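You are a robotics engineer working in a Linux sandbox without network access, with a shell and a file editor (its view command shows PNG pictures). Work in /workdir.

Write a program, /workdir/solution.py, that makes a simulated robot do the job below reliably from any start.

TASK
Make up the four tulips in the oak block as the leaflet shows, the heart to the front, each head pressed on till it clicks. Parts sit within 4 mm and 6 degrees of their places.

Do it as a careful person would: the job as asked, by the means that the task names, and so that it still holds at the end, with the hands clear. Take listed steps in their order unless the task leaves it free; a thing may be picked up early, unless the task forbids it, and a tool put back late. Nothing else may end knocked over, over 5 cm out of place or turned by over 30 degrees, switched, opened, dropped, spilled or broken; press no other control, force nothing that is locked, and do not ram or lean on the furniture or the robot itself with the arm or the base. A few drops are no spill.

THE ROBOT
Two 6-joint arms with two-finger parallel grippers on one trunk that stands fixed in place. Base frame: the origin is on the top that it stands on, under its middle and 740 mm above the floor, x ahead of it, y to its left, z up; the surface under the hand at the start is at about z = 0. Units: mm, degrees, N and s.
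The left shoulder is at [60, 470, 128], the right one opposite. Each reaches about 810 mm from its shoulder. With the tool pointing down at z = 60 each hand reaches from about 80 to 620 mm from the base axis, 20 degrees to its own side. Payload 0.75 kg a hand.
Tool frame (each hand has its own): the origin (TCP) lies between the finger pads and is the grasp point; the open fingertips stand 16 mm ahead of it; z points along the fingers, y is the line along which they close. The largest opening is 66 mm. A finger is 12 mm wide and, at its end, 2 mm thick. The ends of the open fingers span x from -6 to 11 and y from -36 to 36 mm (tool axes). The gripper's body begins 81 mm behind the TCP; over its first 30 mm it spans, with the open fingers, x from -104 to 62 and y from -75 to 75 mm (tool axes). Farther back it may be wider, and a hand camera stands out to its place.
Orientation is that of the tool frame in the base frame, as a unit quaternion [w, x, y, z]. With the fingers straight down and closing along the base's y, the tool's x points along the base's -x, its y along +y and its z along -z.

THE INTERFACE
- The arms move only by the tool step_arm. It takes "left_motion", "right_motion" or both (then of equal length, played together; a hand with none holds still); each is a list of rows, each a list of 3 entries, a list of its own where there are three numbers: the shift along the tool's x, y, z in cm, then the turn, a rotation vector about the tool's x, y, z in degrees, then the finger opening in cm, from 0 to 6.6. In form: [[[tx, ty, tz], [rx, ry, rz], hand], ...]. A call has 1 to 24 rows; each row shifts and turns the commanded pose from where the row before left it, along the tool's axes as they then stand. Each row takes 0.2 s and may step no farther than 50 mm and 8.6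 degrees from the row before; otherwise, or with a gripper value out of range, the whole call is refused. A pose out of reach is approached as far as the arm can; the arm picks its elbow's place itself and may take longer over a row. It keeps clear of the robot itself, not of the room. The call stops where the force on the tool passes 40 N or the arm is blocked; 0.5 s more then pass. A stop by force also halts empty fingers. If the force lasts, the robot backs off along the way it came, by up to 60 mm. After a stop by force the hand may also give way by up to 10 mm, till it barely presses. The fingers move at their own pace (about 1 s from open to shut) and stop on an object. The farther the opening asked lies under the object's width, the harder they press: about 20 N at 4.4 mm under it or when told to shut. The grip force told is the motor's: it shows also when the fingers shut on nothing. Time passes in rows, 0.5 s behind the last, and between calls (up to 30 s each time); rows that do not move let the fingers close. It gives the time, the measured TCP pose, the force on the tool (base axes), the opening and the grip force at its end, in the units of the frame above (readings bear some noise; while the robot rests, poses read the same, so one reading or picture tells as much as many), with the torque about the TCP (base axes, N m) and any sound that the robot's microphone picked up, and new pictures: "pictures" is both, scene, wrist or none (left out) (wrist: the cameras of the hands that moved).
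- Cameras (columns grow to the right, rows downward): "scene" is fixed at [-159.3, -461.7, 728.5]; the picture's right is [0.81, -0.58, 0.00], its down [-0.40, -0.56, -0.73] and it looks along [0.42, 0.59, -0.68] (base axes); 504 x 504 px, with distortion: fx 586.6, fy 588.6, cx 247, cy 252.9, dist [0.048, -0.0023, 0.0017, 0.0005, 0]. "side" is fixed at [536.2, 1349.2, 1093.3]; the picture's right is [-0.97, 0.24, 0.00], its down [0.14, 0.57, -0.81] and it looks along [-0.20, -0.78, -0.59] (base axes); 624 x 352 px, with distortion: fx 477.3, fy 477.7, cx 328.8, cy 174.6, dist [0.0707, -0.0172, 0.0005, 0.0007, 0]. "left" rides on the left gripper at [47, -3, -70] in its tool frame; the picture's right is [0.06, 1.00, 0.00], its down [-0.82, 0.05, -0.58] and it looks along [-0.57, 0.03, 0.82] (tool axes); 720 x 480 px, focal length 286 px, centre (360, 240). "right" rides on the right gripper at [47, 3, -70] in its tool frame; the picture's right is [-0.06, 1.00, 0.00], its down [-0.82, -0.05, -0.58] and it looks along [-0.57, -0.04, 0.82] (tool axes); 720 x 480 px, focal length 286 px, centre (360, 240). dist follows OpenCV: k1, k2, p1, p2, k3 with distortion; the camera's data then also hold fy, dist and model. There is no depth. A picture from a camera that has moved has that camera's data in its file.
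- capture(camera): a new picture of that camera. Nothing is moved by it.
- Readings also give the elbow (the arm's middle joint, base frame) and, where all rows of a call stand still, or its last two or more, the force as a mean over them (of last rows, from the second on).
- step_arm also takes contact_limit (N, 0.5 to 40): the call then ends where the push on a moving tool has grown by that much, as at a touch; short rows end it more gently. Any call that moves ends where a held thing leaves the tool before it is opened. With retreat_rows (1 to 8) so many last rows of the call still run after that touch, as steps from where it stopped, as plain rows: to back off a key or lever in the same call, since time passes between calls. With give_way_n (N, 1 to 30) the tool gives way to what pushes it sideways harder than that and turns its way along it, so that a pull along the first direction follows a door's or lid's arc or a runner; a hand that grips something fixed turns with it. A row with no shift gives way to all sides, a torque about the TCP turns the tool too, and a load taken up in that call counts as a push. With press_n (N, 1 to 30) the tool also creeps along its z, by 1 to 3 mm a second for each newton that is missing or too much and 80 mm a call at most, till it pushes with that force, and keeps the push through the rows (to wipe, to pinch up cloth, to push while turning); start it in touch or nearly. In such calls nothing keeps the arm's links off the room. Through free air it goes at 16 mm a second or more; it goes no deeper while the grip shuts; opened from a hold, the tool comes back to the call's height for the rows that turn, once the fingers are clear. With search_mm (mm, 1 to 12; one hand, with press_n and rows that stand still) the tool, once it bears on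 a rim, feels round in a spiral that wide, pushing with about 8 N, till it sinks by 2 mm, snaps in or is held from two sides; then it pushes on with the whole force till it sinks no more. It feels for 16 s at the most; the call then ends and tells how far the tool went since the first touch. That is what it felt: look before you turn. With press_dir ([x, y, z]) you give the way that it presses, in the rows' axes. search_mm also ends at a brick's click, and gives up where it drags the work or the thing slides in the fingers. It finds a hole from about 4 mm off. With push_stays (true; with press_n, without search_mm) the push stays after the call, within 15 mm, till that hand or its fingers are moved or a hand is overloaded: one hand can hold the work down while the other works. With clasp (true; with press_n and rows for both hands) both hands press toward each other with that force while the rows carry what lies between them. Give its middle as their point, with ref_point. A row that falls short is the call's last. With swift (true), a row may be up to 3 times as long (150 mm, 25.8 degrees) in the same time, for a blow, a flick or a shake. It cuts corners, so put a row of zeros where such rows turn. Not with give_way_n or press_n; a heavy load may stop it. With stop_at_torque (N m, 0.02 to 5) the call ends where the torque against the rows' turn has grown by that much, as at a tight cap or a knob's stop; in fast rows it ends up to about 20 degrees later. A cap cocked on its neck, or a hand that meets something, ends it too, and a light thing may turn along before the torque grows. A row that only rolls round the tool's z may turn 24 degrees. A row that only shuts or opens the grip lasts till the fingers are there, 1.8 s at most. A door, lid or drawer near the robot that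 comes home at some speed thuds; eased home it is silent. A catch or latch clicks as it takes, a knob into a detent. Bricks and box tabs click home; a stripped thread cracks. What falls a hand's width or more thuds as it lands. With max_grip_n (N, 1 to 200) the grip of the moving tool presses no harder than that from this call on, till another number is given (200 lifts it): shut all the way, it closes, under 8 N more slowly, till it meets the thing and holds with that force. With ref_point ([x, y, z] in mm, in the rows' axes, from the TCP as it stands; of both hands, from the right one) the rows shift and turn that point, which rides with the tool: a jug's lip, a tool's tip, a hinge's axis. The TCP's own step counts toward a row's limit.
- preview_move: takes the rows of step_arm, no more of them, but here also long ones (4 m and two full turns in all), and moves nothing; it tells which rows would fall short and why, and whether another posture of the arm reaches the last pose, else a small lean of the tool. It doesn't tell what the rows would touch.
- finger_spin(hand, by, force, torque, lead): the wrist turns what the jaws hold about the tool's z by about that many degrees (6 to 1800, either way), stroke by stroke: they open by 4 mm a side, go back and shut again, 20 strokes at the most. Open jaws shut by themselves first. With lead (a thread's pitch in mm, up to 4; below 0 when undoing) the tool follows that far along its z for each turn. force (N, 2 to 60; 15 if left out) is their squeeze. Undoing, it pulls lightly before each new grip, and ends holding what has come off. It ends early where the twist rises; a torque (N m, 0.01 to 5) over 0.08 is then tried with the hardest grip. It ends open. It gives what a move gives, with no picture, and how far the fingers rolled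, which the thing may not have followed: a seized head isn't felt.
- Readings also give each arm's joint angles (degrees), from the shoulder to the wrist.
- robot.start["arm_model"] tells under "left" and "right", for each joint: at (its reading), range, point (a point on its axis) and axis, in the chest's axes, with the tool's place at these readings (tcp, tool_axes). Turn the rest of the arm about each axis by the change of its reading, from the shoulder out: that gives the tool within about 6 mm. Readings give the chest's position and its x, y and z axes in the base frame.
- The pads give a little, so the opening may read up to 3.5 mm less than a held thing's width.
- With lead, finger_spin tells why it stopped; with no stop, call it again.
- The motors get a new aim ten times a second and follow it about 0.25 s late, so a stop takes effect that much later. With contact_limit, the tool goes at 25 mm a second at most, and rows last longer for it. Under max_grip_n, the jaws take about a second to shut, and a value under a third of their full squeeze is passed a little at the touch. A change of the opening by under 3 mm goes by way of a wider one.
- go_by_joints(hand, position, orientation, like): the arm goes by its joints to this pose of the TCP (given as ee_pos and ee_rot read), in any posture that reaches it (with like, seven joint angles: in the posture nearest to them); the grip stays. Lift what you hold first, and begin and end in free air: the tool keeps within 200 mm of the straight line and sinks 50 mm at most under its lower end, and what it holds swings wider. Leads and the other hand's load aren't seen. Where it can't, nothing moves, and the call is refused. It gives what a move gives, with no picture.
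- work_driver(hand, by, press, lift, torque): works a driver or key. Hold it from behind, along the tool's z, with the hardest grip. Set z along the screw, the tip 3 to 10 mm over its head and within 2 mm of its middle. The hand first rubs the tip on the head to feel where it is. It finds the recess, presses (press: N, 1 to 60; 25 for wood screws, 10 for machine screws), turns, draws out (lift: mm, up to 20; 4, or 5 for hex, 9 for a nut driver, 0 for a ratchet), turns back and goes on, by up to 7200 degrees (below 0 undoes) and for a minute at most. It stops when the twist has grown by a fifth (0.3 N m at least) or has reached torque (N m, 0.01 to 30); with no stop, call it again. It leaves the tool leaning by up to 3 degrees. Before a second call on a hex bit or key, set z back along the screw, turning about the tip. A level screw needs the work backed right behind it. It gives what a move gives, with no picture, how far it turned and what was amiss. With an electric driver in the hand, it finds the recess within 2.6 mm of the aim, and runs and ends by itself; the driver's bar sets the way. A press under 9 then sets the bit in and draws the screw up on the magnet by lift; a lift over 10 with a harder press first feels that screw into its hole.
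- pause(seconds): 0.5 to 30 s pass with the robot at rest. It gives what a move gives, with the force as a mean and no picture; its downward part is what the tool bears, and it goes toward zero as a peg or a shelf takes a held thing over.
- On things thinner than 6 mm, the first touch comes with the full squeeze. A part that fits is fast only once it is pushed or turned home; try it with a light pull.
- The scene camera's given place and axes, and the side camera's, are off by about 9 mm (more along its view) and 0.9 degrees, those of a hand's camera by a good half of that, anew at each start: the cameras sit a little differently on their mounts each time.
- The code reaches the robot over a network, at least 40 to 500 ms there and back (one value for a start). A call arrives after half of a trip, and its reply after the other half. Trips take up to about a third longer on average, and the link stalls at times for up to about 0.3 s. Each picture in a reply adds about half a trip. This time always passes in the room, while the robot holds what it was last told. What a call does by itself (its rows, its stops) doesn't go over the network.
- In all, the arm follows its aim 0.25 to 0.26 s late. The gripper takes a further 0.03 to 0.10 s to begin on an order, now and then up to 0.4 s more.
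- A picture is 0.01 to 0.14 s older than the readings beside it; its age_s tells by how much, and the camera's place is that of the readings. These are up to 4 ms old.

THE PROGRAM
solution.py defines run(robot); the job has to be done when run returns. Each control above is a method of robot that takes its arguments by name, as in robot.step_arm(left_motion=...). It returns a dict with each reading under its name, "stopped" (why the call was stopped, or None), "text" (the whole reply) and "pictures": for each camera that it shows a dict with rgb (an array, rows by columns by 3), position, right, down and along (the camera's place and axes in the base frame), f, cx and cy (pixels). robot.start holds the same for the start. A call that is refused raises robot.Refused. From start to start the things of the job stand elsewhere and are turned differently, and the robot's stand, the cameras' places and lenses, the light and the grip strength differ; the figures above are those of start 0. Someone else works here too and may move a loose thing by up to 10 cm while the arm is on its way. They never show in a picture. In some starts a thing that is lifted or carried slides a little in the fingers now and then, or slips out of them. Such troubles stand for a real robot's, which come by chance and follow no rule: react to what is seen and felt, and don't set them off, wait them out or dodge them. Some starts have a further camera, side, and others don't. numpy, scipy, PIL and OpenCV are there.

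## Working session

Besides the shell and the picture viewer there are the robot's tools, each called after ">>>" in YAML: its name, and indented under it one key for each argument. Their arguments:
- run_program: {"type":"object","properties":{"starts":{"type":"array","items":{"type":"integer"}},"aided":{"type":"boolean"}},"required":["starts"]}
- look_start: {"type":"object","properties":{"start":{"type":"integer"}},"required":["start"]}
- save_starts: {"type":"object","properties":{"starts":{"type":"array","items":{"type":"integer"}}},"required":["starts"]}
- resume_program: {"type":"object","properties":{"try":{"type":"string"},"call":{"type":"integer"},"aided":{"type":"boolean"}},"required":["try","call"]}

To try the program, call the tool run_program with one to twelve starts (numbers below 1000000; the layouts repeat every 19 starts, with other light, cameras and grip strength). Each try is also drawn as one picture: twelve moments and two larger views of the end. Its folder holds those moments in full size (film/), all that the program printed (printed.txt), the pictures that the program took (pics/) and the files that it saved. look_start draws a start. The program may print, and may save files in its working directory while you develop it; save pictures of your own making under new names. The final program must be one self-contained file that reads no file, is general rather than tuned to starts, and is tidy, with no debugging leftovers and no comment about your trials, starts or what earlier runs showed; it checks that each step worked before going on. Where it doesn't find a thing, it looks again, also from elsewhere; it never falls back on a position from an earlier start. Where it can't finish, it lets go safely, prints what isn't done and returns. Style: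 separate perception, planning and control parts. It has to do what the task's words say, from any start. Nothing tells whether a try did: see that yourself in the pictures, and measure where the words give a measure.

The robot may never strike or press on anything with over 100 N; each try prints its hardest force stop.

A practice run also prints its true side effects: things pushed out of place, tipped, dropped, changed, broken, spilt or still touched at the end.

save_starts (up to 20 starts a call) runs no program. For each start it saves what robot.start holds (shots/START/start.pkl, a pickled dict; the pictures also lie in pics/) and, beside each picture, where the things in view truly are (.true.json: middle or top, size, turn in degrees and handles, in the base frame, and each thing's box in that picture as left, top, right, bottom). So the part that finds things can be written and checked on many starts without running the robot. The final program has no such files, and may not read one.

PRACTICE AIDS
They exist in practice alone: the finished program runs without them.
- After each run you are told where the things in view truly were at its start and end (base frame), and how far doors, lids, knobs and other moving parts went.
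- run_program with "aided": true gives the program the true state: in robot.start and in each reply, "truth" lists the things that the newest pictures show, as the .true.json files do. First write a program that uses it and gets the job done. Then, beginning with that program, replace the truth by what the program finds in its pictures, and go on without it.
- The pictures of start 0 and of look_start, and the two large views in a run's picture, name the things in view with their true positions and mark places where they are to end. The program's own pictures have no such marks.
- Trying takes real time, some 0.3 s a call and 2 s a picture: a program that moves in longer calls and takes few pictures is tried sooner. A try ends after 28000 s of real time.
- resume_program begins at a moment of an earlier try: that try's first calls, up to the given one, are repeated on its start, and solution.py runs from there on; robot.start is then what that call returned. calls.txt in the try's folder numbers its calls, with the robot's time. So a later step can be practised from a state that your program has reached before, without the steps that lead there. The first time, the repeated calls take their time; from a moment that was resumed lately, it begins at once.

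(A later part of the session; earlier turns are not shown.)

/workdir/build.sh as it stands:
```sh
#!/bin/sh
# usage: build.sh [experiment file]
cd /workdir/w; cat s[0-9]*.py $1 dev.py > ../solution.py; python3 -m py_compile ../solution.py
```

```bash
cd /workdir && ./build.sh && wc -l solution.py w/*.py && ls runs | tail -20 && cat w/dev.py
```

```text
  2717 solution.py
    72 w/dev.py
   357 w/s0_geometry.py
   318 w/s1_camera.py
   496 w/s2_parts.py
   566 w/s3_planning.py
   251 w/s4_control.py
   178 w/s5_job.py
   479 w/s6_job.py
    31 w/x_collect.py
    16 w/x_hyst.py
    12 w/x_leaf.py
    12 w/x_stem.py
  5505 total
011_start2
011_start4
011_start5
011_start9
012_start2
012_start5
013_start5
014_start5
015_start12
015_start2
015_start4
015_start5
015_start9
016_start4
017_start4
018_start0
018_start12
018_start2
018_start3
018_start5


import os, pickle, time, traceback
np.set_printoptions(precision=2, suppress=True, linewidth=170)
LOG = []
class Spy:
    def __init__(s, robot):
        s.robot, s.start, s.Refused, s.n = robot, robot.start, robot.Refused, 0
        s.keep(robot.start, 'start', {})
    def keep(s, r, name, kw):
        d = dict(r); d['pictures'] = {k: {a: b for a, b in p.items() if a != 'rgb'} for k, p in r.get('pictures', {}).items()}
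        d.update(n=s.n, call=name, kw={k: v for k, v in kw.items() if not k.endswith('motion')}, wall=time.time(), cpu=time.process_time())
        for p in r.get('pictures', {}).values(): p['n'] = s.n
        LOG.append(d); Spy.last = r
        for t in r.get('truth') or []: TRUTH.setdefault(t['name'], []).append((s.n, t))
    def __getattr__(s, name):
        def call(**kw):
            if os.path.exists('/workdir/STOP') or os.path.exists('STOP') or time.time() - LOG[0]['wall'] > 6000: raise RuntimeError('stopped by hand')
            r = getattr(s.robot, name)(**kw); s.n += 1; s.keep(r, name, kw); return r
        return call
TRUTH = {}
NOTES = []
def _short(v):
    if isinstance(v, np.ndarray) and v.shape == (4, 4): return 'T%s z%s x%s' % (v[:3, 3].round(1), v[:3, 2].round(2), v[:3, 0].round(2))
    if isinstance(v, float): return '%.2f' % v
    if isinstance(v, (list, tuple)): return '[' + ', '.join(map(_short, v)) + ']'
    return str(v)
def note(*a):
    n = LOG[-1]['n'] if LOG else -1
    NOTES.append((n,) + tuple(tuple(x) if hasattr(x, '_fields') else x for x in a))
    with open('notes.txt', 'a') as f: f.write('%d t%.0f %s\n' % (n, next((r['time_s'] for r in LOG[::-1] if 'time_s' in r), 0), ' '.join(map(_short, a))))
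def savelog():
    pickle.dump(dict(log=LOG, notes=NOTES), open('log.pkl', 'wb'))
def start_number(): return int(os.getcwd().split('start')[-1].split('_')[0])
class _P(pickle.Pickler):
    def persistent_id(s, o):
        if isinstance(o, Spy): return '@robot'
        if isinstance(o, type) and globals().get(o.__name__) is o and o.__module__ == __name__: return o.__name__
def checkpoint(job, name):
    n = LOG[-1]['n']; note('CHECKPOINT', name)
    with open('ck_%d.pkl' % n, 'wb') as f: _P(f).dump(job)
    savelog()
def restore(robot, run, n):
    class U(pickle.Unpickler):
        def persistent_load(s, k): return robot if k == '@robot' else globals()[k]
    robot.n = n; LOG[-1]['n'] = n
    job = U(open('/workdir/runs/%s/ck_%d.pkl' % (run, n), 'rb')).load()
    note('calibrate', [], [a.model.errors.copy() for a in job.rig.arms], job.table.block)
    NOTES.append((n, 'models', [a.model.__dict__ for a in job.rig.arms]))
    return job
def tell(*names):
    for name in names:
        L = TRUTH.get(name)
        for n, t in (L or []):
            if n == L[-1][0]: note('truth', n, name, t.get('centre'), 'yaw', t.get('yaw'), 'tilt', t.get('tilt'), t.get('foot_top_z'))
def tell_leaf(hole):
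    for t in Spy.last.get('truth') or []:
        if t['name'] == 'tulip leaf' and length(np.array(t['centre'][:2]) - hole[:2, 3]) < 22: note('truth leaf', t['centre'], 'dir', wrap(t['yaw'] + 90), 'tilt', t['tilt'])
def go_on(job):
    steps = list(job.steps())
    for k, (name, step, *arguments) in list(enumerate(steps))[job.done:]:
        try: job.persist(step, *arguments); job.done = k + 1; checkpoint(job, name)
        except Trouble as trouble: print('Stopped', name, trouble); break
    job.clear_hands()
STEM_NAMES = ['short stem', 'longest stem', 'long stem', 'shortest stem']
_main = globals().get('experiment') or run
def run(robot):
    try: _main(Spy(robot))
    except Exception:
        note('CRASH', traceback.format_exc()); print(traceback.format_exc()[-600:])
    finally:
        note('end cpu', time.process_time(), 'wall', time.time() - LOG[0]['wall']); savelog()
```

```bash
cd /workdir && cat w/s6_job.py
```

```text
# =============================================================================================
# The job: handling
# =============================================================================================

class Hands:
    """Picks parts up and puts them on their seats. One hand works while the other's camera watches."""

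    def __init__(self, rig, table):
        self.rig, self.table = rig, table
        self.random = np.random.default_rng(0)
        # After setbacks, chance has a say in the choice of grasps and ways, so that others get tried.
        self.setbacks = 0

    @property
    def planner(self):
        return Planner(self.rig.models, self.rig.scene, self.table.block, lambda: self.random.uniform(0.0, 1.5 * self.setbacks))

    def grasp(self, arm, part, grasp):
        rig = self.rig
        rig.park(rig.other(arm))
        rig.grip(arm, part.width + 14.0)
        rig.travel(arm, backed(part.pose @ hand_on(grasp), 50))
        fit = find_again(rig.look(arm), part)
        moved = length(place(fit.pose, Z * grasp.height) - place(part.pose, Z * grasp.height))
        note("again", fit.support, moved, fit.pose)
        if fit.support > 0.4 and moved < 6:
            self.table.put(part, fit.pose)
        elif not part.fitted:
            self.table.put(part, None)
            raise Trouble(f"the {part.name} is no longer where it was")
        tool = part.pose @ hand_on(grasp)
        rig.slide(arm, backed(tool, 30), backed(tool, 8))
        rig.settle(arm, tool, 1.0, weights=(1.0, 1.0, 1.0))
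        arm.part, arm.held = part, inverse(hand_on(grasp))
        width = rig.grip(arm, 0.0, 20.0)
        note("gripped", width, arm.tool[:3, 3] - tool[:3, 3])
        if not 0.6 * part.width < width < part.width + 4:
            self.let_go(arm)
            self.table.put(part, part.pose if part.fitted else None)
            raise Trouble(f"the fingers missed the {part.name}")
        self.table.put(part, None)

    def take(self, parts, seat):
        """Sees to it that a hand holds one of these parts; returns that arm."""
        for arm in self.rig.arms:
            if arm.part in parts:
                return arm
        for part in parts:
            if part.pose is None:
                self.table.search(part)
        model, part, grasp = self.planner.pick(parts, seat)
        arm = self.rig.arm_of(model)
        self.grasp(arm, part, grasp)
        arm.source = arm.tool
        axis = (arm.tool @ arm.held)[:3, 2]
        self.rig.slide(arm, shifted(arm.tool, 22 * (axis if axis[2] > 0.9 else Z)), pace=4.0, learn=0.3)
        self.rig.slide(arm, shifted(arm.tool, Z * 23))
        return arm

    def let_go(self, arm, pose=None):
        """Opens the fingers and draws the hand back; the part is then at this pose, or where the hand had it."""
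        part, pose = arm.part, arm.tool @ arm.held if pose is None else pose
        self.rig.grip(arm, part.width + 10.0)
        arm.part = None
        self.table.put(part, pose)
        self.rig.draw_back(arm, part)

    def put_back(self, arm):
        """Returns the held part to where it came from."""
        part = arm.part
        self.rig.park(self.rig.other(arm))
        self.rig.travel(arm, shifted(arm.source, Z * 45))
        self.rig.slide(arm, shifted(arm.source, Z * 2), pace=4.0, learn=0.0)
        self.let_go(arm)
        self.table.put(part, None)

    def bring(self, arm, seat):
        """Takes the held part over a seat; returns the way, and the poses from which the other hand can watch."""
        rig = self.rig
        try:
            way, watches = self.planner.fitting(arm.model, arm.part, arm.held, seat)
        except Trouble:
            self.put_back(arm)
            raise
        note("way", way.cost, bearing(way.tool[:3, 2]), way.depth, arm.model.reach(way.tool))
        rig.park(rig.other(arm))
        rig.grip(rig.other(arm), WIDE_OPEN)
        rig.travel(arm, shifted(way.tool, Z * 2 * HOVER))
        return way, watches

    def see_held(self, arm, views, play):
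        """Measures anew how the part sits in the hand; returns whether it was seen."""
        pads = arm.tool @ frame(origin=(PAD_MIDDLE, 0.0, 7.0))
        fit = find_held(views, arm.part, arm.tool @ arm.held, pads, play)
        if fit.support < 0.55:
            fit = max(fit, find_held(views, arm.part, arm.tool @ arm.held, pads, 3.0), key=lambda fit: fit.support)
        change = inverse(pads) @ fit.pose @ inverse(arm.tool @ arm.held) @ pads
        note("held", fit.support, change[:3, 3], turn_vector(change))
        if fit.support > 0.35:
            arm.held = inverse(arm.tool) @ fit.pose
            if abs(turn_vector(change)[1]) > 9:
                raise Trouble(f"the {arm.part.name} has turned in the fingers")
        return fit.support > 0.35

    def over(self, arm, seat, gap):
        """The tool pose that has the held part in line with a seat, its foot so far above it."""
        part = arm.tool @ arm.held
        return frame(turn_onto(part[:3, 2], seat[:3, 2]) @ part[:3, :3], place(seat, Z * gap)) @ inverse(arm.held)

    def line_up(self, arm, find_seat, gaps):
        """Corrects the hand by both cameras until the part is right over its seat; returns the seat or None."""
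        rig, unseen = self.rig, 0
        for attempt in range(9):
            views = rig.look(arm, rig.other(arm))
            if not arm.holds:
                raise Trouble(f"the {arm.part.name} has slipped")
            seat = find_seat(views)
            if seat is None or not self.see_held(arm, views, 1.0 if attempt == unseen else 0.4):
                note("unseen", seat)
                unseen += 1
                if unseen > 1 + attempt // 3:
                    break
                continue
            off = inverse(seat) @ arm.tool @ arm.held
            aside, lean = length(off[:2, 3]), angle_between(off[:3, 2], Z)
            note("off", off[:3, 3], lean, seat)
            if aside < 0.5 + 0.07 * attempt and lean < 2.5 + 0.2 * attempt and off[2, 3] < gaps[1] + 2:
                return seat
            rough = aside > 2.5 or lean > 5
            rig.settle(arm, self.over(arm, seat, gaps[0 if rough else 1]), 0.8 if rough else 0.45, arm.foot, tries=4)
        return None

    def depth(self, arm, seat):
        return -place(inverse(seat) @ arm.tool, arm.foot)[2]

    def lower(self, arm, seat, depths):
        """Lowers the held part in small steps and rubs it in where it lags; returns how deep it has got."""
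        start = self.over(arm, seat, 0.0)
        for depth in depths:
            self.rig.nudge(arm, shifted(start, -seat[:3, 2] * depth), arm.foot, (1.0, 1.0, 0.7), 0.0)
            note("lower", depth, place(inverse(seat) @ arm.tool, arm.foot), arm.force)
            if self.depth(arm, seat) < depth - 2.5:
                self.rig.rub(arm, arm.foot, 1.5)
                note("rubbed", depth, place(inverse(seat) @ arm.tool, arm.foot), arm.force)
            if self.depth(arm, seat) < depth - 4.5:
                break
        return self.depth(arm, seat)

    def mate(self, arm, seat, find_seat, enter):
        """Gets the held part started on its seat by enter(measured seat); returns that frame and the way."""
        rig = self.rig
        way, watches = self.bring(arm, seat)
        try:
            for watch in rig.visit(rig.other(arm), watches):
                note("watch", bearing(watch[:3, 2]), angle_between(watch[:3, 2], -Z), rig.other(arm).model.reach(watch))
                rig.slide(arm, shifted(way.tool, Z * HOVER), pace=5.0)
                for _ in range(2):
                    found = self.line_up(arm, find_seat, (10.0, 3.5))
                    if found is None:
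                        break
                    if enter(found):
                        return found, way
                    rig.look(arm, rig.other(arm))
                    rig.slide(arm, self.over(arm, found, 10.0), pace=4.0, learn=0.0)
            raise Trouble(f"the {arm.part.name} would not go on")
        except Trouble:
            if not arm.holds:
                # A part that slips over its seat may well have fallen onto it.
                return seat.pose, None
            rig.slide(arm, shifted(arm.tool, Z * (2 * HOVER + self.depth(arm, seat.pose))), pace=5.0, learn=0.0)
            raise

    def push_home(self, part, excess):
        """Takes hold of a part that sits too high, and pushes it down."""
        home = shifted(part.pose, -Z * excess)
        lift = BLOCK_TOP + 12 - part.pose[2, 3] if isinstance(part, Stem) else 0.0
        model, _, grasp = self.planner.pick([part], lift=lift)
        arm = self.rig.arm_of(model)
        self.grasp(arm, part, grasp)
        try:
            self.rig.slide(arm, shifted(arm.tool, -Z * min(excess, 20.0)), pace=4.0, learn=0.0)
            self.rig.press(arm, 12.0 if isinstance(part, Head) else 3.0)
            self.rig.relax(arm)
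        finally:
            self.let_go(arm, home)

    def swing(self, leaf, angle):
        """Turns a leaf on its stem by swinging the hand that holds its collar, in as many strokes as it takes."""
        rig, foot = self.rig, leaf.pose[:3, 3] * (1, 1, 0) + Z * BLOCK_TOP
        _, model, pitch, first, last = min(self.planner.swings(leaf, foot, angle),
                                           key=lambda swing: swing[0] + length(rig.arm_of(swing[1]).tool[:3, 3] - foot) / 900)
        arm = rig.arm_of(model)
        note("swing", angle, arm.side, pitch, first, last)
        arc = [collar_hand(foot, azimuth, pitch) for azimuth in np.linspace(first, last, int(abs(last - first) / 4) + 2)]
        rig.park(rig.other(arm))
        rig.grip(arm, leaf.width + 11.0)
        rig.travel(arm, backed(arc[0], rig.space(arm, ignore=[leaf.name]).retreat(arc[0])))
        rig.slide(arm, backed(arc[0], 20), backed(arc[0], 8))
        try:
            for stroke in range(round(angle / (last - first))):
                if stroke:
                    rig.slide(arm, *arc[::-1], learn=0.3)
                rig.settle(arm, arc[0], 1.0, weights=(1.0, 1.0, 1.0))
                note("collar", rig.grip(arm, 0.0, 10.0))
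                rig.slide(arm, *arc[1:], learn=0.0)
                note("swung", arm.tool[:3, 3] - arc[-1][:3, 3], bearing(arm.tool[:3, 2]), arm.width, arm.force)
                rig.grip(arm, leaf.width + 11.0)
        finally:
            rig.grip(arm, leaf.width + 11.0)
            rig.draw_back(arm, leaf)
        self.table.put(leaf, flat_frame(*foot[:2], bearing(leaf.pose[:3, 0]) + angle, BLOCK_TOP))
        return arm

    def move_block(self, hold, steps):
        """Squeezes the block between both hands and takes it through these poses, with these pitches of the hands."""
        rig, block = self.rig, self.table.block
        steps = [(block, steps[0][1])] + (steps[1:] or steps)

        def carry(steps, force, gap=0.0):
            rig.carry({arm: [end_hand(pose, hold, arm.side, pitches[k], gap) for pose, pitches in steps] for k, arm in enumerate(rig.arms)},
                      {arm: [pose[:3, 0] * hold.left_end * force * (2 * k - 1) for pose, _ in steps] for k, arm in enumerate(rig.arms)})

        def span():
            left, right = (place(arm.tool, (PAD_MIDDLE, 0.0, -2.0)) for arm in rig.arms)
            return flat_frame(*(left + right)[:2] / 2, bearing(left - right))

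        rig.park(rig.right)
        for arm, pitch in zip(rig.arms, steps[0][1]):
            beside = end_hand(block, hold, arm.side, pitch, 7.0)
            rig.grip(arm, 0.0, 10.0)
            rig.travel(arm, backed(beside, 32))
            rig.slide(arm, beside, pace=8.0)
            rig.settle(arm, beside, 1.5, weights=(1.0, 1.0, 1.0), tries=2)
        try:
            for force in (0.0, 6.0, 11.0):
                carry(steps[:1], force)
            grip = inverse(span()) @ block
            note("squeezed", grip, rig.left.force, rig.right.force, rig.left.tool[:3, 3], rig.right.tool[:3, 3])
            carry([(between(a, b, share), np.multiply(p, 1 - share) + np.multiply(q, share))
                   for (a, p), (b, q) in zip(steps, steps[1:]) for share in (1 / 3, 2 / 3, 1.0)], 11.0)
            goal, pitches = steps[-1]
            lead = np.zeros(3)
            for _ in range(4):
                behind = inverse(span() @ grip) @ goal
                lag = np.r_[behind[:2, 3], bearing(behind[:3, 0])]
                note("lag", lag, span() @ grip, rig.left.force, rig.right.force)
                if length(lag * (0.3, 0.3, 1.0)) < 1.0:
                    break
                lead = np.clip(lead + 0.7 * lag, -8.0, 8.0)
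                carry([(goal @ flat_frame(*lead), pitches)] * 2, 11.0)
            self.table.put_block(span() @ grip)
            carry([(self.table.block, pitches)] * 2, 0.0, 6.0)
        finally:
            for arm in rig.arms:
                rig.slide(arm, backed(arm.tool, 32), pace=9.0, learn=0.3)


# =============================================================================================
# The job: the leaflet's steps
# =============================================================================================

class Job:
    def __init__(self, robot):
        self.rig = Rig(robot, Scene())
        self.table = Table(self.rig)
        self.hands = Hands(self.rig, self.table)
        self.leaves = [None] * len(HOLES)
        self.verdicts = []

    def persist(self, step, *arguments):
        """Tries a step until it has worked."""
        for setbacks in range(6):
            self.hands.setbacks = setbacks
            try:
                if setbacks:
                    self.regroup(setbacks % 3 == 0)
                return step(*arguments)
            except Trouble as trouble:
                reason = trouble
                note("SETBACK", step.__name__, arguments, str(trouble))
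        raise reason

    def regroup(self, afresh):
        """After a setback: forgets a part that has slipped, and puts one that is held back if asked to start afresh."""
        for arm in self.rig.arms:
            if arm.holds and afresh:
                self.hands.put_back(arm)
            elif arm.part is not None and not arm.holds:
                arm.part.last_seen = place(arm.tool @ arm.held, arm.part.probes[:, :3].mean(0))
                arm.part = None

    def unfit(self, part):
        part.fitted = False
        self.table.put(part, None)
        raise Trouble(f"the {part.name} is not in its place")

    def missing_at(self, block, within):
        """How many parts could not be fitted with the block at this pose; near places share a verdict."""
        table = self.table
        if all(length(spot - block[:2, 3]) > within for spot, _ in self.verdicts):
            self.verdicts.append((block[:2, 3], rehearse(self.rig.models, table.scene, block, table.stems, table.leaves, table.heads)))
        return min(self.verdicts, key=lambda verdict: length(verdict[0] - block[:2, 3]))[1]

    def turn_block(self):
        """Brings the block, heart to the front, to a place where all the parts can be fitted."""
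        rig, table, bearable = self.rig, self.table, 0
        for stroke in range(8):
            rig.park(rig.left)
            rig.grip(rig.right, WIDE_OPEN)
            table.seek_block(rig.right)
            askew = abs(wrap(bearing(table.block[:3, 0]) - HEART_TO_FRONT))
            note("block", table.block, askew)
            tell("oak block")
            if askew < 2.0 + 0.2 * stroke and (stroke > 5 or self.missing_at(table.block, 2.0) <= bearable):
                return
            spaces = [rig.space(arm, 0.0, ignore=["block"], other=NO_BALLS) for arm in rig.arms]
            planner, ways = BlockPlanner(spaces, rig.scene.obstacles(["block", "table"]), table.block, self.verdicts), []
            while len(ways) < 8 and all(missing > bearable for missing, _ in ways):
                way = planner.search()
                ways.append((self.missing_at(planner.pose(way[-1][0]), 8.0), way))
            bearable, way = min(ways, key=lambda pair: pair[0])
            note("stroke", bearable, len(way), planner.pose(way[-1][0]))
            self.hands.move_block(*planner.first_stroke(way))
        raise Trouble("the block could not be turned")

    def insert_stem(self, number):
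        hands, table = self.hands, self.table
        stem = table.stems[number]
        seat = seat_for(stem, table.block, number)
        if not stem.fitted:
            arm = hands.take([stem], seat)
            hole, way = hands.mate(arm, seat, lambda views: find_hole(views, seat.pose),
                                   lambda hole: hands.lower(arm, hole, (-1, 2, 5, 8, 11)) > 7)
            if way:
                self.rig.slide(arm, hands.over(arm, hole, -way.depth), pace=3.0, learn=0.0)
            stem.fitted = True
            hands.let_go(arm, frame(origin=(*hole[:2, 3], BLOCK_TOP - HOLE_DEPTH)))
        self.check_stem(stem)

    def check_stem(self, stem):
        top = place(stem.pose, Z * stem.shoulder)
        excesses = (stem_excess(view, stem) for view in self.table.close_looks(top, (55, 65), 2, [stem]))
        excess = next((excess for excess in excesses if excess is not None), None)
        note("stem excess", excess)
        if excess is None:
            self.unfit(stem)
        if excess > 3.5:
            self.table.put(stem, shifted(stem.pose, Z * excess))
            self.hands.push_home(stem, excess)
            raise Trouble(f"the {stem.name} stood too high")

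    def top_of(self, number):
        stem = self.table.stems[number]
        return stem.pose @ frame(origin=Z * stem.size)

    def thread_leaf(self, number):
        hands, table, stem = self.hands, self.table, self.table.stems[number]
        seat = seat_for(table.leaves[0], table.block, number)._replace(pose=self.top_of(number))
        if self.leaves[number] is None:
            arm = hands.take([leaf for leaf in table.leaves if not leaf.fitted], seat)
            leaf = arm.part
            top, way = hands.mate(arm, seat, lambda views: find_stem_top(views, stem),
                                  lambda top: hands.lower(arm, top, (0, 3, 6, 9, 13)) > 8)
            foot = shifted(stem.pose, Z * HOLE_DEPTH)
            self.leaves[number], leaf.fitted = leaf, True
            try:
                if way:
                    line = frame(turn_onto(Z, top[:3, 3] - foot[:3, 3]), top[:3, 3])
                    self.rig.slide(arm, hands.over(arm, line, -way.depth), pace=6.0, learn=0.0)
                    note("down", place(inverse(line) @ arm.tool, arm.foot), arm.force)
            finally:
                hands.let_go(arm, foot @ flat_frame(0, 0, bearing((arm.tool @ arm.held)[:3, 0])))
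        self.point_leaf(number)

    def see_leaf(self, number):
        """Measures a threaded leaf; returns by how much it has yet to be turned."""
        table, leaf, stem = self.table, self.leaves[number], self.table.stems[number]
        hole, views = shifted(stem.pose, Z * HOLE_DEPTH), []
        target = hole[:3, 3] + Z * 42
        for view in table.close_looks(target, (25, 40, 55, 65), 3, [leaf, stem]):
            views.append(view)
            if len(views) >= 3:
                block = refit_block(views, table.block)
                fit = find_threaded_leaf(views, hole, stem.size - HOLE_DEPTH)
                if fit:
                    table.put_block(block.pose if block.support > 0.15 else table.block)
                    table.put(leaf, fit.pose)
                    error = wrap(bearing(table.block[:3, 0]) + LEAF_DIRECTIONS[number] - bearing(np.cross(fit.pose[:3, 1], Z)))
                    note("leaf", number, error, fit.support, bearing(np.cross(fit.pose[:3, 1], Z)), block.support, bearing(block.pose[:3, 0]), fit.pose)
                    tell_leaf(hole)
                    return error
        self.leaves[number] = None
        self.unfit(leaf)

    def point_leaf(self, number):
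        for attempt in range(8):
            error, leaf = self.see_leaf(number), self.leaves[number]
            if leaf.pose[2, 3] > BLOCK_TOP + 3.5:
                self.hands.push_home(leaf, leaf.pose[2, 3] - BLOCK_TOP)
            elif abs(error) > 2.0 + 0.25 * attempt:
                self.hands.swing(leaf, error)
            else:
                return
        raise Trouble(f"leaf {number + 1} could not be pointed the right way")

    def press_head(self, number):
        rig, hands, stem, head = self.rig, self.hands, self.table.stems[number], self.table.heads[number]
        seat = seat_for(head, self.table.block, number)._replace(pose=self.top_of(number))

        def enter(top):
            snaps = rig.snaps
            if hands.lower(arm, top, (0.0, 2.0, 4.0)) > 0.5 and rig.snaps == snaps:
                rig.press(arm, 15.0)
            seated = rig.snaps > snaps or hands.depth(arm, top) > 6.0
            note("seated", seated, hands.depth(arm, top), rig.snaps - snaps)
            rig.relax(arm)
            return seated

        if not head.fitted:
            arm = hands.take([head], seat)
            top, _ = hands.mate(arm, seat, lambda views: find_stem_top(views, stem), enter)
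            head.fitted = True
            hands.let_go(arm, frame(origin=(*top[:2, 3], seat.pose[2, 3] - PIN_LENGTH)))
        self.check_head(number)

    def check_head(self, number):
        table, head, views = self.table, self.table.heads[number], []
        target = head.pose[:3, 3] + Z * 10
        for view in table.close_looks(target, (60, 70), 2, [head, table.stems[number]]):
            views.append(view)
            fit = fit_part(views, head, head.pose, [2, 2, 0.01, 4, 4, 3], (9, 5, 3, 2))
            excess = fit.pose[2, 3] - self.top_of(number)[2, 3] + PIN_LENGTH
            note("head", number, fit.support, excess, fit.pose)
            if len(views) >= 2 and fit.support > 0.3:
                table.put(head, fit.pose)
                if excess < 2.0:
                    return
                self.hands.push_home(head, 0.0)
                raise Trouble(f"the {head.name} sat too high")
        self.unfit(head)

    def steps(self):
        """The leaflet's steps in their order, then a last look at what the later ones may have upset."""
        yield "looking over the table", self.table.survey
        yield "turning the block", self.turn_block
        for number in STEM_ORDER:
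            yield f"stem {number + 1}", self.insert_stem, number
        for number in LEAF_ORDER:
            yield f"leaf {number + 1}", self.thread_leaf, number
        for number in HEAD_ORDER:
            yield f"the {HEAD_COLOURS[number]} head", self.press_head, number
        for number in (0, 1, 2, 3):
            yield f"the last check of leaf {number + 1}", self.thread_leaf, number

    def clear_hands(self):
        for arm in self.rig.arms:
            for move in [self.hands.put_back] * arm.holds + [self.rig.park]:
                try:
                    move(arm)
                except Trouble as trouble:
                    print(f"The {arm.side} hand could not be cleared: {trouble}")


def run(robot):
    job = Job(robot)
    steps = list(job.steps())
    for k, (name, step, *arguments) in enumerate(steps):
        try:
            job.persist(step, *arguments)
            job.done = k + 1
            checkpoint(job, name)
        except Trouble as trouble:
            print(f"Stopped because {trouble}. Not done: {', '.join(name for name, *_ in steps[k:])}.")
            break
    else:
        print("The four tulips are made up.")
    job.clear_hands()
```

```bash
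cd /workdir && cat w/s4_control.py w/s5_job.py
```

```text
# =============================================================================================
# Control: soft, sticky joints under a controller that takes steps of the tool
# =============================================================================================

class Arm:
    """One arm: where it is, what it was last told, and what it carries."""

    # How far the command must lead a joint to move it against friction, and its N m per degree.
    FRICTION = np.array([0.12, 0.85, 0.35, 0.04, 0.1, 0.0])
    STIFFNESS = np.array([2.5, 4.8, 5.3, 1.1, 1.25, 0.5])
    # How far a joint gives way to gravity, in degrees for a N m.
    DROOP = np.array([0.0, -0.28, 0.0, 0.7, 0.4, 0.0])
    # The controller passes over very small steps unless a little roll comes with them.
    WIGGLE = np.array([0.0, 0.0, 0.0, 0.0, 0.0, 0.8])

    def __init__(self, side, start):
        self.side = side
        self.model = ArmModel(side, start)
        self.read = self.model.start_joints
        self.aim = self.read.copy()
        self.opening = self.width = WIDE_OPEN
        self.squeeze = 200.0
        self.sag, self.trend = np.array([0.0, -1.3, 0.0, 0.0, 0.0, 0.0]), np.zeros(6)
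        self.part, self.held, self.source = None, None, None
        self.force = np.zeros(3)

    @property
    def joints(self):
        return self.model.true_joints(self.read)

    @property
    def tool(self):
        return self.model.tool(self.joints)

    @property
    def load(self):
        return NO_BALLS if self.part is None else place_balls(self.held, self.part.bulk)

    @property
    def holds(self):
        """Whether the fingers still span the part that they took."""
        return self.part is not None and self.width > 0.5 * self.part.width

    @property
    def foot(self):
        """The held part's foot in the tool frame."""
        return self.held[:3, 3]

    @property
    def body(self):
        return arm_balls(self.model, self.joints, self.width, self.load)

    def strain(self, joints, force, point=(0.0, 0.0, 0.0)):
        """What to add to the command for the hand to push with this force at a point of the tool."""
        return np.degrees(force @ self.model.rates(joints, point)) / 1000.0 / self.STIFFNESS

    def rest(self, read):
        """The command under which the joints stay at these read angles without strain."""
        return read - self.sag - self.DROOP * self.model.loads(read)

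    def aims_along(self, path):
        """Commands that take the joints along a path of read angles, leading each against its friction."""
        aims = []
        for before, after in zip([self.read] + path, path):
            ways = np.sign(after - before) * (np.abs(after - before) > 0.02)
            self.trend = np.where(ways, ways, self.trend)
            aims.append(self.rest(after) + ways * self.FRICTION)
        return aims

    def step_toward(self, goal, point, weights):
        """The best small step toward these true joint angles, for the place of a point of the tool.

        The big joints move jerkily, so they stay stuck where the wrist can make up for them.
        """
        error = goal - self.joints
        rates = np.vstack([self.model.rates(self.joints, point) * np.array(weights)[:, None],
                           0.3 * self.model.chain(self.joints)[2].T])
        options = []
        for big in itertools.product((False, True), repeat=3):
            free = np.array(big + (True,) * 3)
            step = np.zeros(6)
            step[free] = np.linalg.lstsq(rates[:, free], rates @ error, rcond=None)[0]
            jerks = free * np.sqrt(self.FRICTION) * np.where(step * self.trend > 0, 0.07, 0.2) * length(rates.T)
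            options.append((length(np.r_[rates @ (error - step), jerks]), step))
        return min(options, key=lambda option: option[0])[1]

    def rows_to(self, aim):
        """Rows that take the command to these read angles, none longer than a row may be."""
        before, after = self.model.chain(self.aim)[0], self.model.chain(aim)[0]
        step = inverse(before) @ after
        rotation = turn_vector(step)
        if length(step[:3, 3]) > 48 or length(rotation) > 8.4 or np.abs(aim - self.aim).max() > 16:
            return self.rows_to((self.aim + aim) / 2) + self.rows_to(aim)
        self.aim = aim
        return [[(step[:3, 3] / 10).tolist(), rotation.tolist(), self.opening / 10]]


class Rig:
    """Both arms and their cameras."""

    def __init__(self, robot, scene):
        self.robot, self.scene = robot, scene
        self.left, self.right = Arm("left", robot.start), Arm("right", robot.start)
        self.arms = self.left, self.right
        self.models = self.left.model, self.right.model
        self.snaps = 0

    def other(self, arm):
        return self.right if arm is self.left else self.left

    def arm_of(self, model):
        return self.left if model is self.left.model else self.right

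    def take_in(self, reply):
        for arm in self.arms:
            arm.read = arm.model.joints_in(reply)
            arm.width = reply[arm.side + "_gripper_width"]
            arm.force = np.array(reply[arm.side + "_force"])
        self.snaps += any(line.startswith("heard") and ("snap" in line or "click" in line) for line in reply["text"].splitlines())
        return reply

    def send(self, aims, **options):
        """Plays lists of commands, by arm, together."""
        rows = {arm: [] for arm in aims}
        for k in range(max(map(len, aims.values()))):
            for arm, some in aims.items():
                rows[arm] += arm.rows_to(some[min(k, len(some) - 1)])
            for arm in aims:
                rows[arm] += arm.rows_to(arm.aim) * (max(map(len, rows.values())) - len(rows[arm]))
        for k in range(0, max(map(len, rows.values())), 24):
            motions = {arm.side + "_motion": some[k:k + 24] for arm, some in rows.items()}
            reply = self.take_in(self.robot.step_arm(**motions, **options))
            if reply["stopped"] or "now the measured one" in reply["text"]:
                for arm in aims:
                    arm.aim = arm.read.copy()
                raise Trouble(reply["stopped"] or "an arm fell short")

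    def follow(self, arm, path, learn=0.0):
        """Takes an arm along true joint angles; learn is the share of its miss that is put down to sag."""
        path = [arm.model.read_joints(joints) for joints in path]
        last = path[-1] - ([arm.read] + path)[-2]
        aims, rest = arm.aims_along(path), arm.rest(path[-1])
        self.send({arm: aims + [aim + arm.WIGGLE * way for aim in (aims[-1], rest) for way in (1, -1)] + [rest]})
        NOTES.append((LOG[-1]["n"], "follow", arm.side, path[-1], arm.read, last, arm.sag.copy(), learn, len(path)))
        telling = (np.abs(last) > 0.02) | (np.arange(6) > 2)
        arm.sag += learn * telling * np.clip(arm.read - path[-1], -1.0, 1.0)

    def carry(self, poses, forces):
        """Takes both tools through lists of poses together, each pushing with its list of forces."""
        aims = {}
        for arm in self.arms:
            path = [arm.model.read_joints(self.joints_for(arm, pose)) for pose in poses[arm]]
            some = [aim + arm.strain(joints, force) for aim, joints, force in zip(arm.aims_along(path), path, forces[arm])]
            aims[arm] = some + [some[-1] + arm.WIGGLE, some[-1]]
        self.send(aims)

    def space(self, arm, opening=None, load=None, ignore=(), other=None):
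        """The arm's room. other stands for the other arm's body where that is to be elsewhere."""
        obstacles = self.scene.obstacles(ignore, self.other(arm).body if other is None else other)
        return Space(arm.model, obstacles, arm.width if opening is None else opening,
                     arm.load if load is None else load)

    def joints_for(self, arm, pose):
        joints = arm.model.reach(pose, arm.model.SPARE)
        if joints is None:
            raise Trouble(f"the {arm.side} arm can't reach a pose")
        return joints

    def travel(self, arm, pose):
        """Goes to a pose by any free path."""
        self.follow(arm, self.space(arm).route(arm.joints, self.joints_for(arm, pose)), 0.5)

    def visit(self, arm, poses):
        """Goes to each of these poses to which there is a path, and yields there."""
        for pose in poses:
            try:
                self.travel(arm, pose)
            except NoPath:
                continue
            yield pose

    def park(self, arm):
        """Takes a hand out of the other's way."""
        side = 1.0 if arm is self.left else -1.0
        pose = frame(hand_axes(-30 * side, 0), (260.0, 370.0 * side, 270.0))
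        if length(arm.tool[:3, 3] - pose[:3, 3]) > 40:
            self.travel(arm, pose)

    def line(self, arm, poses, pace):
        """The joint path that takes the tool through the poses in straight steps of this length."""
        path = []
        for a, b in zip([arm.tool] + list(poses), poses):
            span = max(length(b[:3, 3] - a[:3, 3]), 2.5 * length(turn_vector(inverse(a) @ b)))
            shares = np.linspace(0, 1, int(span / pace) + 2)[1:]
            path += [self.joints_for(arm, between(a, b, share)) for share in shares]
        return path

    def slide(self, arm, *poses, pace=12.0, learn=0.7):
        self.follow(arm, self.line(arm, poses, pace), learn)

    def draw_back(self, arm, ignore):
        """Draws an open hand straight back from a part, as far as there is room."""
        distance = self.space(arm, ignore=[ignore.name]).retreat(arm.tool)
        self.slide(arm, backed(arm.tool, 12.0), backed(arm.tool, distance), pace=9.0)

    def nudge(self, arm, pose, point, weights=(1.0, 1.0, 0.4), learn=0.5):
        """One small move that brings a point of the tool toward where this pose has it."""
        self.follow(arm, [arm.joints + arm.step_toward(self.joints_for(arm, pose), point, weights)], learn)

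    def settle(self, arm, pose, within, point=(0.0, 0.0, 0.0), weights=(1.0, 1.0, 0.4), tries=5):
        """Nudges the joints until a point of the tool is where this pose has it."""
        for _ in range(tries):
            note("settle", place(arm.tool, point) - place(pose, point))
            if length((place(pose, point) - place(arm.tool, point)) * weights) < within:
                return
            self.nudge(arm, pose, point, weights)

    def rub(self, arm, point, radius):
        """Circles a point of the tool by the wrist alone, and keeps up whatever push there is."""
        rates = arm.tool[:3, :3].T @ arm.model.rates(arm.joints, point)[:, 3:5]
        steps = [np.linalg.lstsq(rates, heading(60 * k) * (1.5, 1.0, 0.0) * radius, rcond=None)[0] for k in range(12)]
        self.send({arm: [arm.aim + np.r_[0.0, 0.0, 0.0, step, 0.0] for step in steps] + [arm.aim] * 2})

    def press(self, arm, most):
        """Presses the held part down harder and harder, until it snaps; returns whether it did."""
        snaps, rest = self.snaps, arm.aim
        for force in np.arange(3.0, most + 0.1, 3.0):
            if self.snaps == snaps:
                self.send({arm: [rest + arm.strain(arm.joints, -Z * force, arm.foot)] * 2})
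                note("press", force, place(arm.tool, arm.foot), arm.force, self.snaps)
        return self.snaps > snaps

    def relax(self, arm):
        self.send({arm: [(arm.aim + arm.rest(arm.read)) / 2] + [arm.rest(arm.read)] * 2})

    def grip(self, arm, opening, force=200.0):
        """Moves the fingers alone and returns the opening that they come to."""
        if (opening, force) != (arm.opening, arm.squeeze):
            arm.opening, arm.squeeze = float(opening), force
            self.send({arm: [arm.aim] * 2}, max_grip_n=force)
        return arm.width

    def look(self, *arms):
        """New pictures from the cameras of these arms, at rest."""
        still = {arm.side + "_motion": arm.rows_to(arm.aim) for arm in arms}
        reply = self.take_in(self.robot.step_arm(pictures="wrist", **still))
        hands = {arm: [place(arm.tool, solid) for solid in hand_solids(arm.width)] for arm in self.arms}
        views = [View(arm.model, reply, hands[self.other(arm)]) for arm in arms]
        return views if len(arms) > 1 else views[0]


# =============================================================================================
# The job: looking
# =============================================================================================

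class Table:
    """What is known of the things on the table, and the looking that it comes from."""

    def __init__(self, rig):
        self.rig, self.scene = rig, rig.scene
        self.block, self.calibrated = None, False
        self.stems = [Stem(size) for size in STEM_LENGTHS]
        self.leaves = [Leaf(number) for number in range(1, len(HOLES) + 1)]
        self.heads = [Head(colour) for colour in HEAD_COLOURS]
        # Until they have been seen, the parts and the leaflet may be anywhere within these.
        self.scene.put_box("unseen", frame(origin=(300, 0, 0)), (500, 600, 85))
        self.scene.put_box("leaflet", frame(turn(Y * 25), (440, 110, 0)) @ frame(origin=(100, 0, 100)), (100, 320, 200))

    def put(self, part, pose):
        part.pose = pose
        self.scene.drop(part.name)
        if pose is not None:
            part.last_seen = place(pose, part.probes[:, :3].mean(0))
            self.scene.put_part(part, pose)

    def put_block(self, pose):
        self.block = levelled(pose)
        self.scene.put_block(self.block)

    def views_of(self, arm, spot, distance, count, azimuth=None):
        self.rig.park(self.rig.other(arm))
        self.rig.grip(arm, WIDE_OPEN)
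        poses = survey_views(self.rig.space(arm), np.array(spot, float), distance, count, azimuth)
        return [self.rig.look(arm) for _ in self.rig.visit(arm, poses)]

    def seek_block(self, arm):
        """Looks over the table from several places until the block is seen."""
        spots = [(320, 20), (250, 20), (390, 20), (320, 140), (320, -100)]
        if self.block is not None:
            spots.insert(0, self.block[:2, 3])
        for x, y in spots:
            for _ in self.rig.visit(arm, overhead_views(self.rig.space(arm), np.array([x, y, BLOCK_TOP]), 3)):
                fit = find_block(self.rig.look(arm))
                if fit:
                    self.put_block(refit_block([fit.marks[0].view], fit.pose).pose if self.calibrated else fit.pose)
                    return fit
        raise Trouble("the block is not to be seen")

    def calibrate(self):
        """Looks at the block from many postures, to learn how each arm and camera is off."""
        rig = self.rig
        for _ in range(3):
            finger_fits, block_fits = [], []
            for arm in (rig.right, rig.left):
                rig.park(rig.other(arm))
                fits = [self.seek_block(arm)]
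                for _ in rig.visit(arm, varied_views(rig.space(arm), place(self.block, Z * BLOCK_TOP), 8)):
                    fits.append(find_block(rig.look(arm)))
                fits = [fit for fit in fits if fit]
                finger_fits += find_fingers([fit.marks[0].view for fit in fits])
                block_fits += fits
            block, misfits = calibrate(rig.models, finger_fits, block_fits, self.block)
            self.put_block(block)
            note("calibrate", misfits, [arm.model.errors.copy() for arm in rig.arms], self.block)
            if len(block_fits) >= 10 and np.percentile(misfits, 85) < 5:
                self.calibrated = True
                return [fit.marks[0].view for fit in block_fits]
        raise Trouble("the cameras could not be calibrated")

    def survey_stems(self):
        """Finds the stems and their rest, with the left hand's camera."""
        arm, seen = self.rig.left, []
        for spot in ((270, 260, 20), (220, 190, 20), (340, 320, 20), (200, 330, 20), (350, 170, 20)):
            views = self.views_of(arm, spot, 380, 2, -80)
            poses = [fit.pose @ frame(origin=Z * stem.size / 2) for stem, fit in find_stems(views, self.stems).items()]
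            seen += views
            if poses:
                middle = np.mean(poses, 0)
                views = self.views_of(arm, middle[:3, 3], 290, 3, bearing(middle[:3, 2]) - 90)
                for stem, fit in find_stems(views, self.stems).items():
                    self.put(stem, fit.pose)
            if all(stem.pose is not None for stem in self.stems):
                break
        raised = [stem.pose @ frame(origin=Z * stem.shoulder / 2) for stem in self.stems if stem.pose is not None and stem.pose[2, 3] > 12]
        if raised:
            middle = np.mean(raised, 0)
            rest = flat_frame(*middle[:2, 3], bearing(middle[:3, 2]), middle[2, 3] - REST_STEMS)
            half = REST_HALF[1] + 20.0 * (len(self.stems) - len(raised))
            self.scene.put_box("rest", rest, (REST_HALF[0], half, REST_PLATE))
            for side in (1, -1):
                self.scene.put_box(f"rail {side}", rest @ frame(origin=X * REST_RAILS * side), (4.0, half, REST_TOP), rim=True)
        return seen

    def survey_board(self):
        """Finds the heads, the leaves and their peg board, with the right hand's camera."""
        arm, seen = self.rig.right, []
        for spot in ((310, -180, 30), (240, -110, 30), (400, -250, 30), (230, -270, 30), (400, -100, 30)):
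            views = self.views_of(arm, spot, 380, 3, 70)
            seen += views
            fits = [find_head(views, head, around(spot, 260)) for head in self.heads if head.colour != "white"]
            if sum(fit is not None for fit in fits) < 2:
                continue
            middle = np.median([fit.pose[:3, 3] for fit in fits if fit], 0)
            views = self.views_of(arm, middle + (80, 10, 15), 260, 4, 80)
            for head in self.heads:
                fit = find_head(views, head, around(middle, 130))
                self.put(head, fit and fit.pose)
            for leaf, fit in zip(self.leaves, find_leaves(views, around(middle + (130, 10, 0), 170), len(self.leaves))):
                self.put(leaf, fit.pose)
            if all(part.pose is not None for part in self.leaves + self.heads):
                break
        feet = np.array([part.pose[:3, 3] for part in self.leaves + self.heads if part.pose is not None and part.pose[2, 2] > 0.9])
        board = find_board(views, feet)
        if board is None:
            raise Trouble("the peg board is not to be seen")
        self.scene.put_box("board", board, (*BOARD_HALF, BOARD_TOP), rim=True)
        self.scene.balls["pegs"] = balls(place(board, np.vstack([PEGS + Z * z for z in (2, 6, 10, PEG_TOP - BOARD_TOP - 2)])), 2.8)
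        self.scene.put_box("beyond the board", frame(origin=(300, board[1, 3] - 460, 0)), (500, 300, 45))
        note("board", board)
        return seen

    def survey(self):
        views = self.calibrate()[::2] + self.survey_stems() + self.survey_board()
        for view in views:
            view.update()
        leaflet = find_leaflet(views)
        if leaflet is not None:
            back = frame(turn(Y * LEAFLET_LEAN)) @ frame(origin=(70, 0, LEAFLET_HEIGHT / 2))
            self.scene.put_box("leaflet", leaflet @ back, (73, LEAFLET_HALF + 5, LEAFLET_HEIGHT / 2 + 5), rim=True)
            self.scene.put_box("leaflet's foot", leaflet @ frame(origin=X * (LEAFLET_DEPTH + 60) / 2), (LEAFLET_DEPTH / 2 - 25, LEAFLET_HALF + 5, 100))
        self.scene.drop("unseen")
        note("survey", leaflet, {part.name: part.pose for part in self.stems + self.leaves + self.heads} and 0)
        note("parts", [(part.name, part.pose) for part in self.stems + self.leaves + self.heads])

    def rescan(self, part, spot, distance, radius):
        """Takes new pictures of a place and notes the loose parts of this one's kind that they show."""
        arm = self.rig.left if spot[1] > 20 else self.rig.right
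        views, region = self.views_of(arm, (*spot[:2], 20.0), distance, 3), around(spot, radius)
        if len(views) < 2:
            return
        if isinstance(part, Stem):
            for stem, fit in find_stems(views, self.stems).items():
                if not stem.fitted:
                    self.put(stem, fit.pose)
        elif isinstance(part, Head):
            fit = find_head(views, part, region)
            self.put(part, fit and fit.pose)
        else:
            self.put(part, None)
            for fit in find_leaves(views, region, len(self.leaves)):
                known = [leaf for leaf in self.leaves if leaf.pose is not None and length(leaf.pose[:3, 3] - fit.pose[:3, 3]) < 12]
                leaf = next(iter(known or [leaf for leaf in [part] + self.leaves if leaf.pose is None and not leaf.fitted]), None)
                if leaf is not None and not leaf.fitted:
                    self.put(leaf, fit.pose)

    def search(self, part):
        """Looks for a part where it was last, then all over the table."""
        spots = sorted(box_corners((200, 400), (-330, -110, 110, 330), [0]), key=lambda spot: length(spot - part.last_seen))
        for spot in [part.last_seen] + spots:
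            self.rescan(part, spot, 330, 200)
            if part.pose is not None:
                self.rescan(part, part.last_seen, 260, 90)
            if part.pose is not None:
                note("found", part.name, part.pose)
                return
        raise Trouble(f"the {part.name} is not to be found")

    def close_looks(self, target, pitches, count, ignore):
        """Yields pictures of a thing on the block from one side after another, up to count from each hand."""
        rig, seen = self.rig, self.scene.obstacles([part.name for part in ignore])
        poses = {arm: close_views(rig.space(arm, WIDE_OPEN, other=NO_BALLS), target, pitches, seen, self.block[:3, 0], count)
                 for arm in rig.arms}
        for arm in sorted(rig.arms, key=lambda arm: (-len(poses[arm]), length(arm.tool[:3, 3] - target))):
            rig.park(rig.other(arm))
            rig.grip(arm, WIDE_OPEN)
            for _ in rig.visit(arm, poses[arm]):
                yield rig.look(arm)
```

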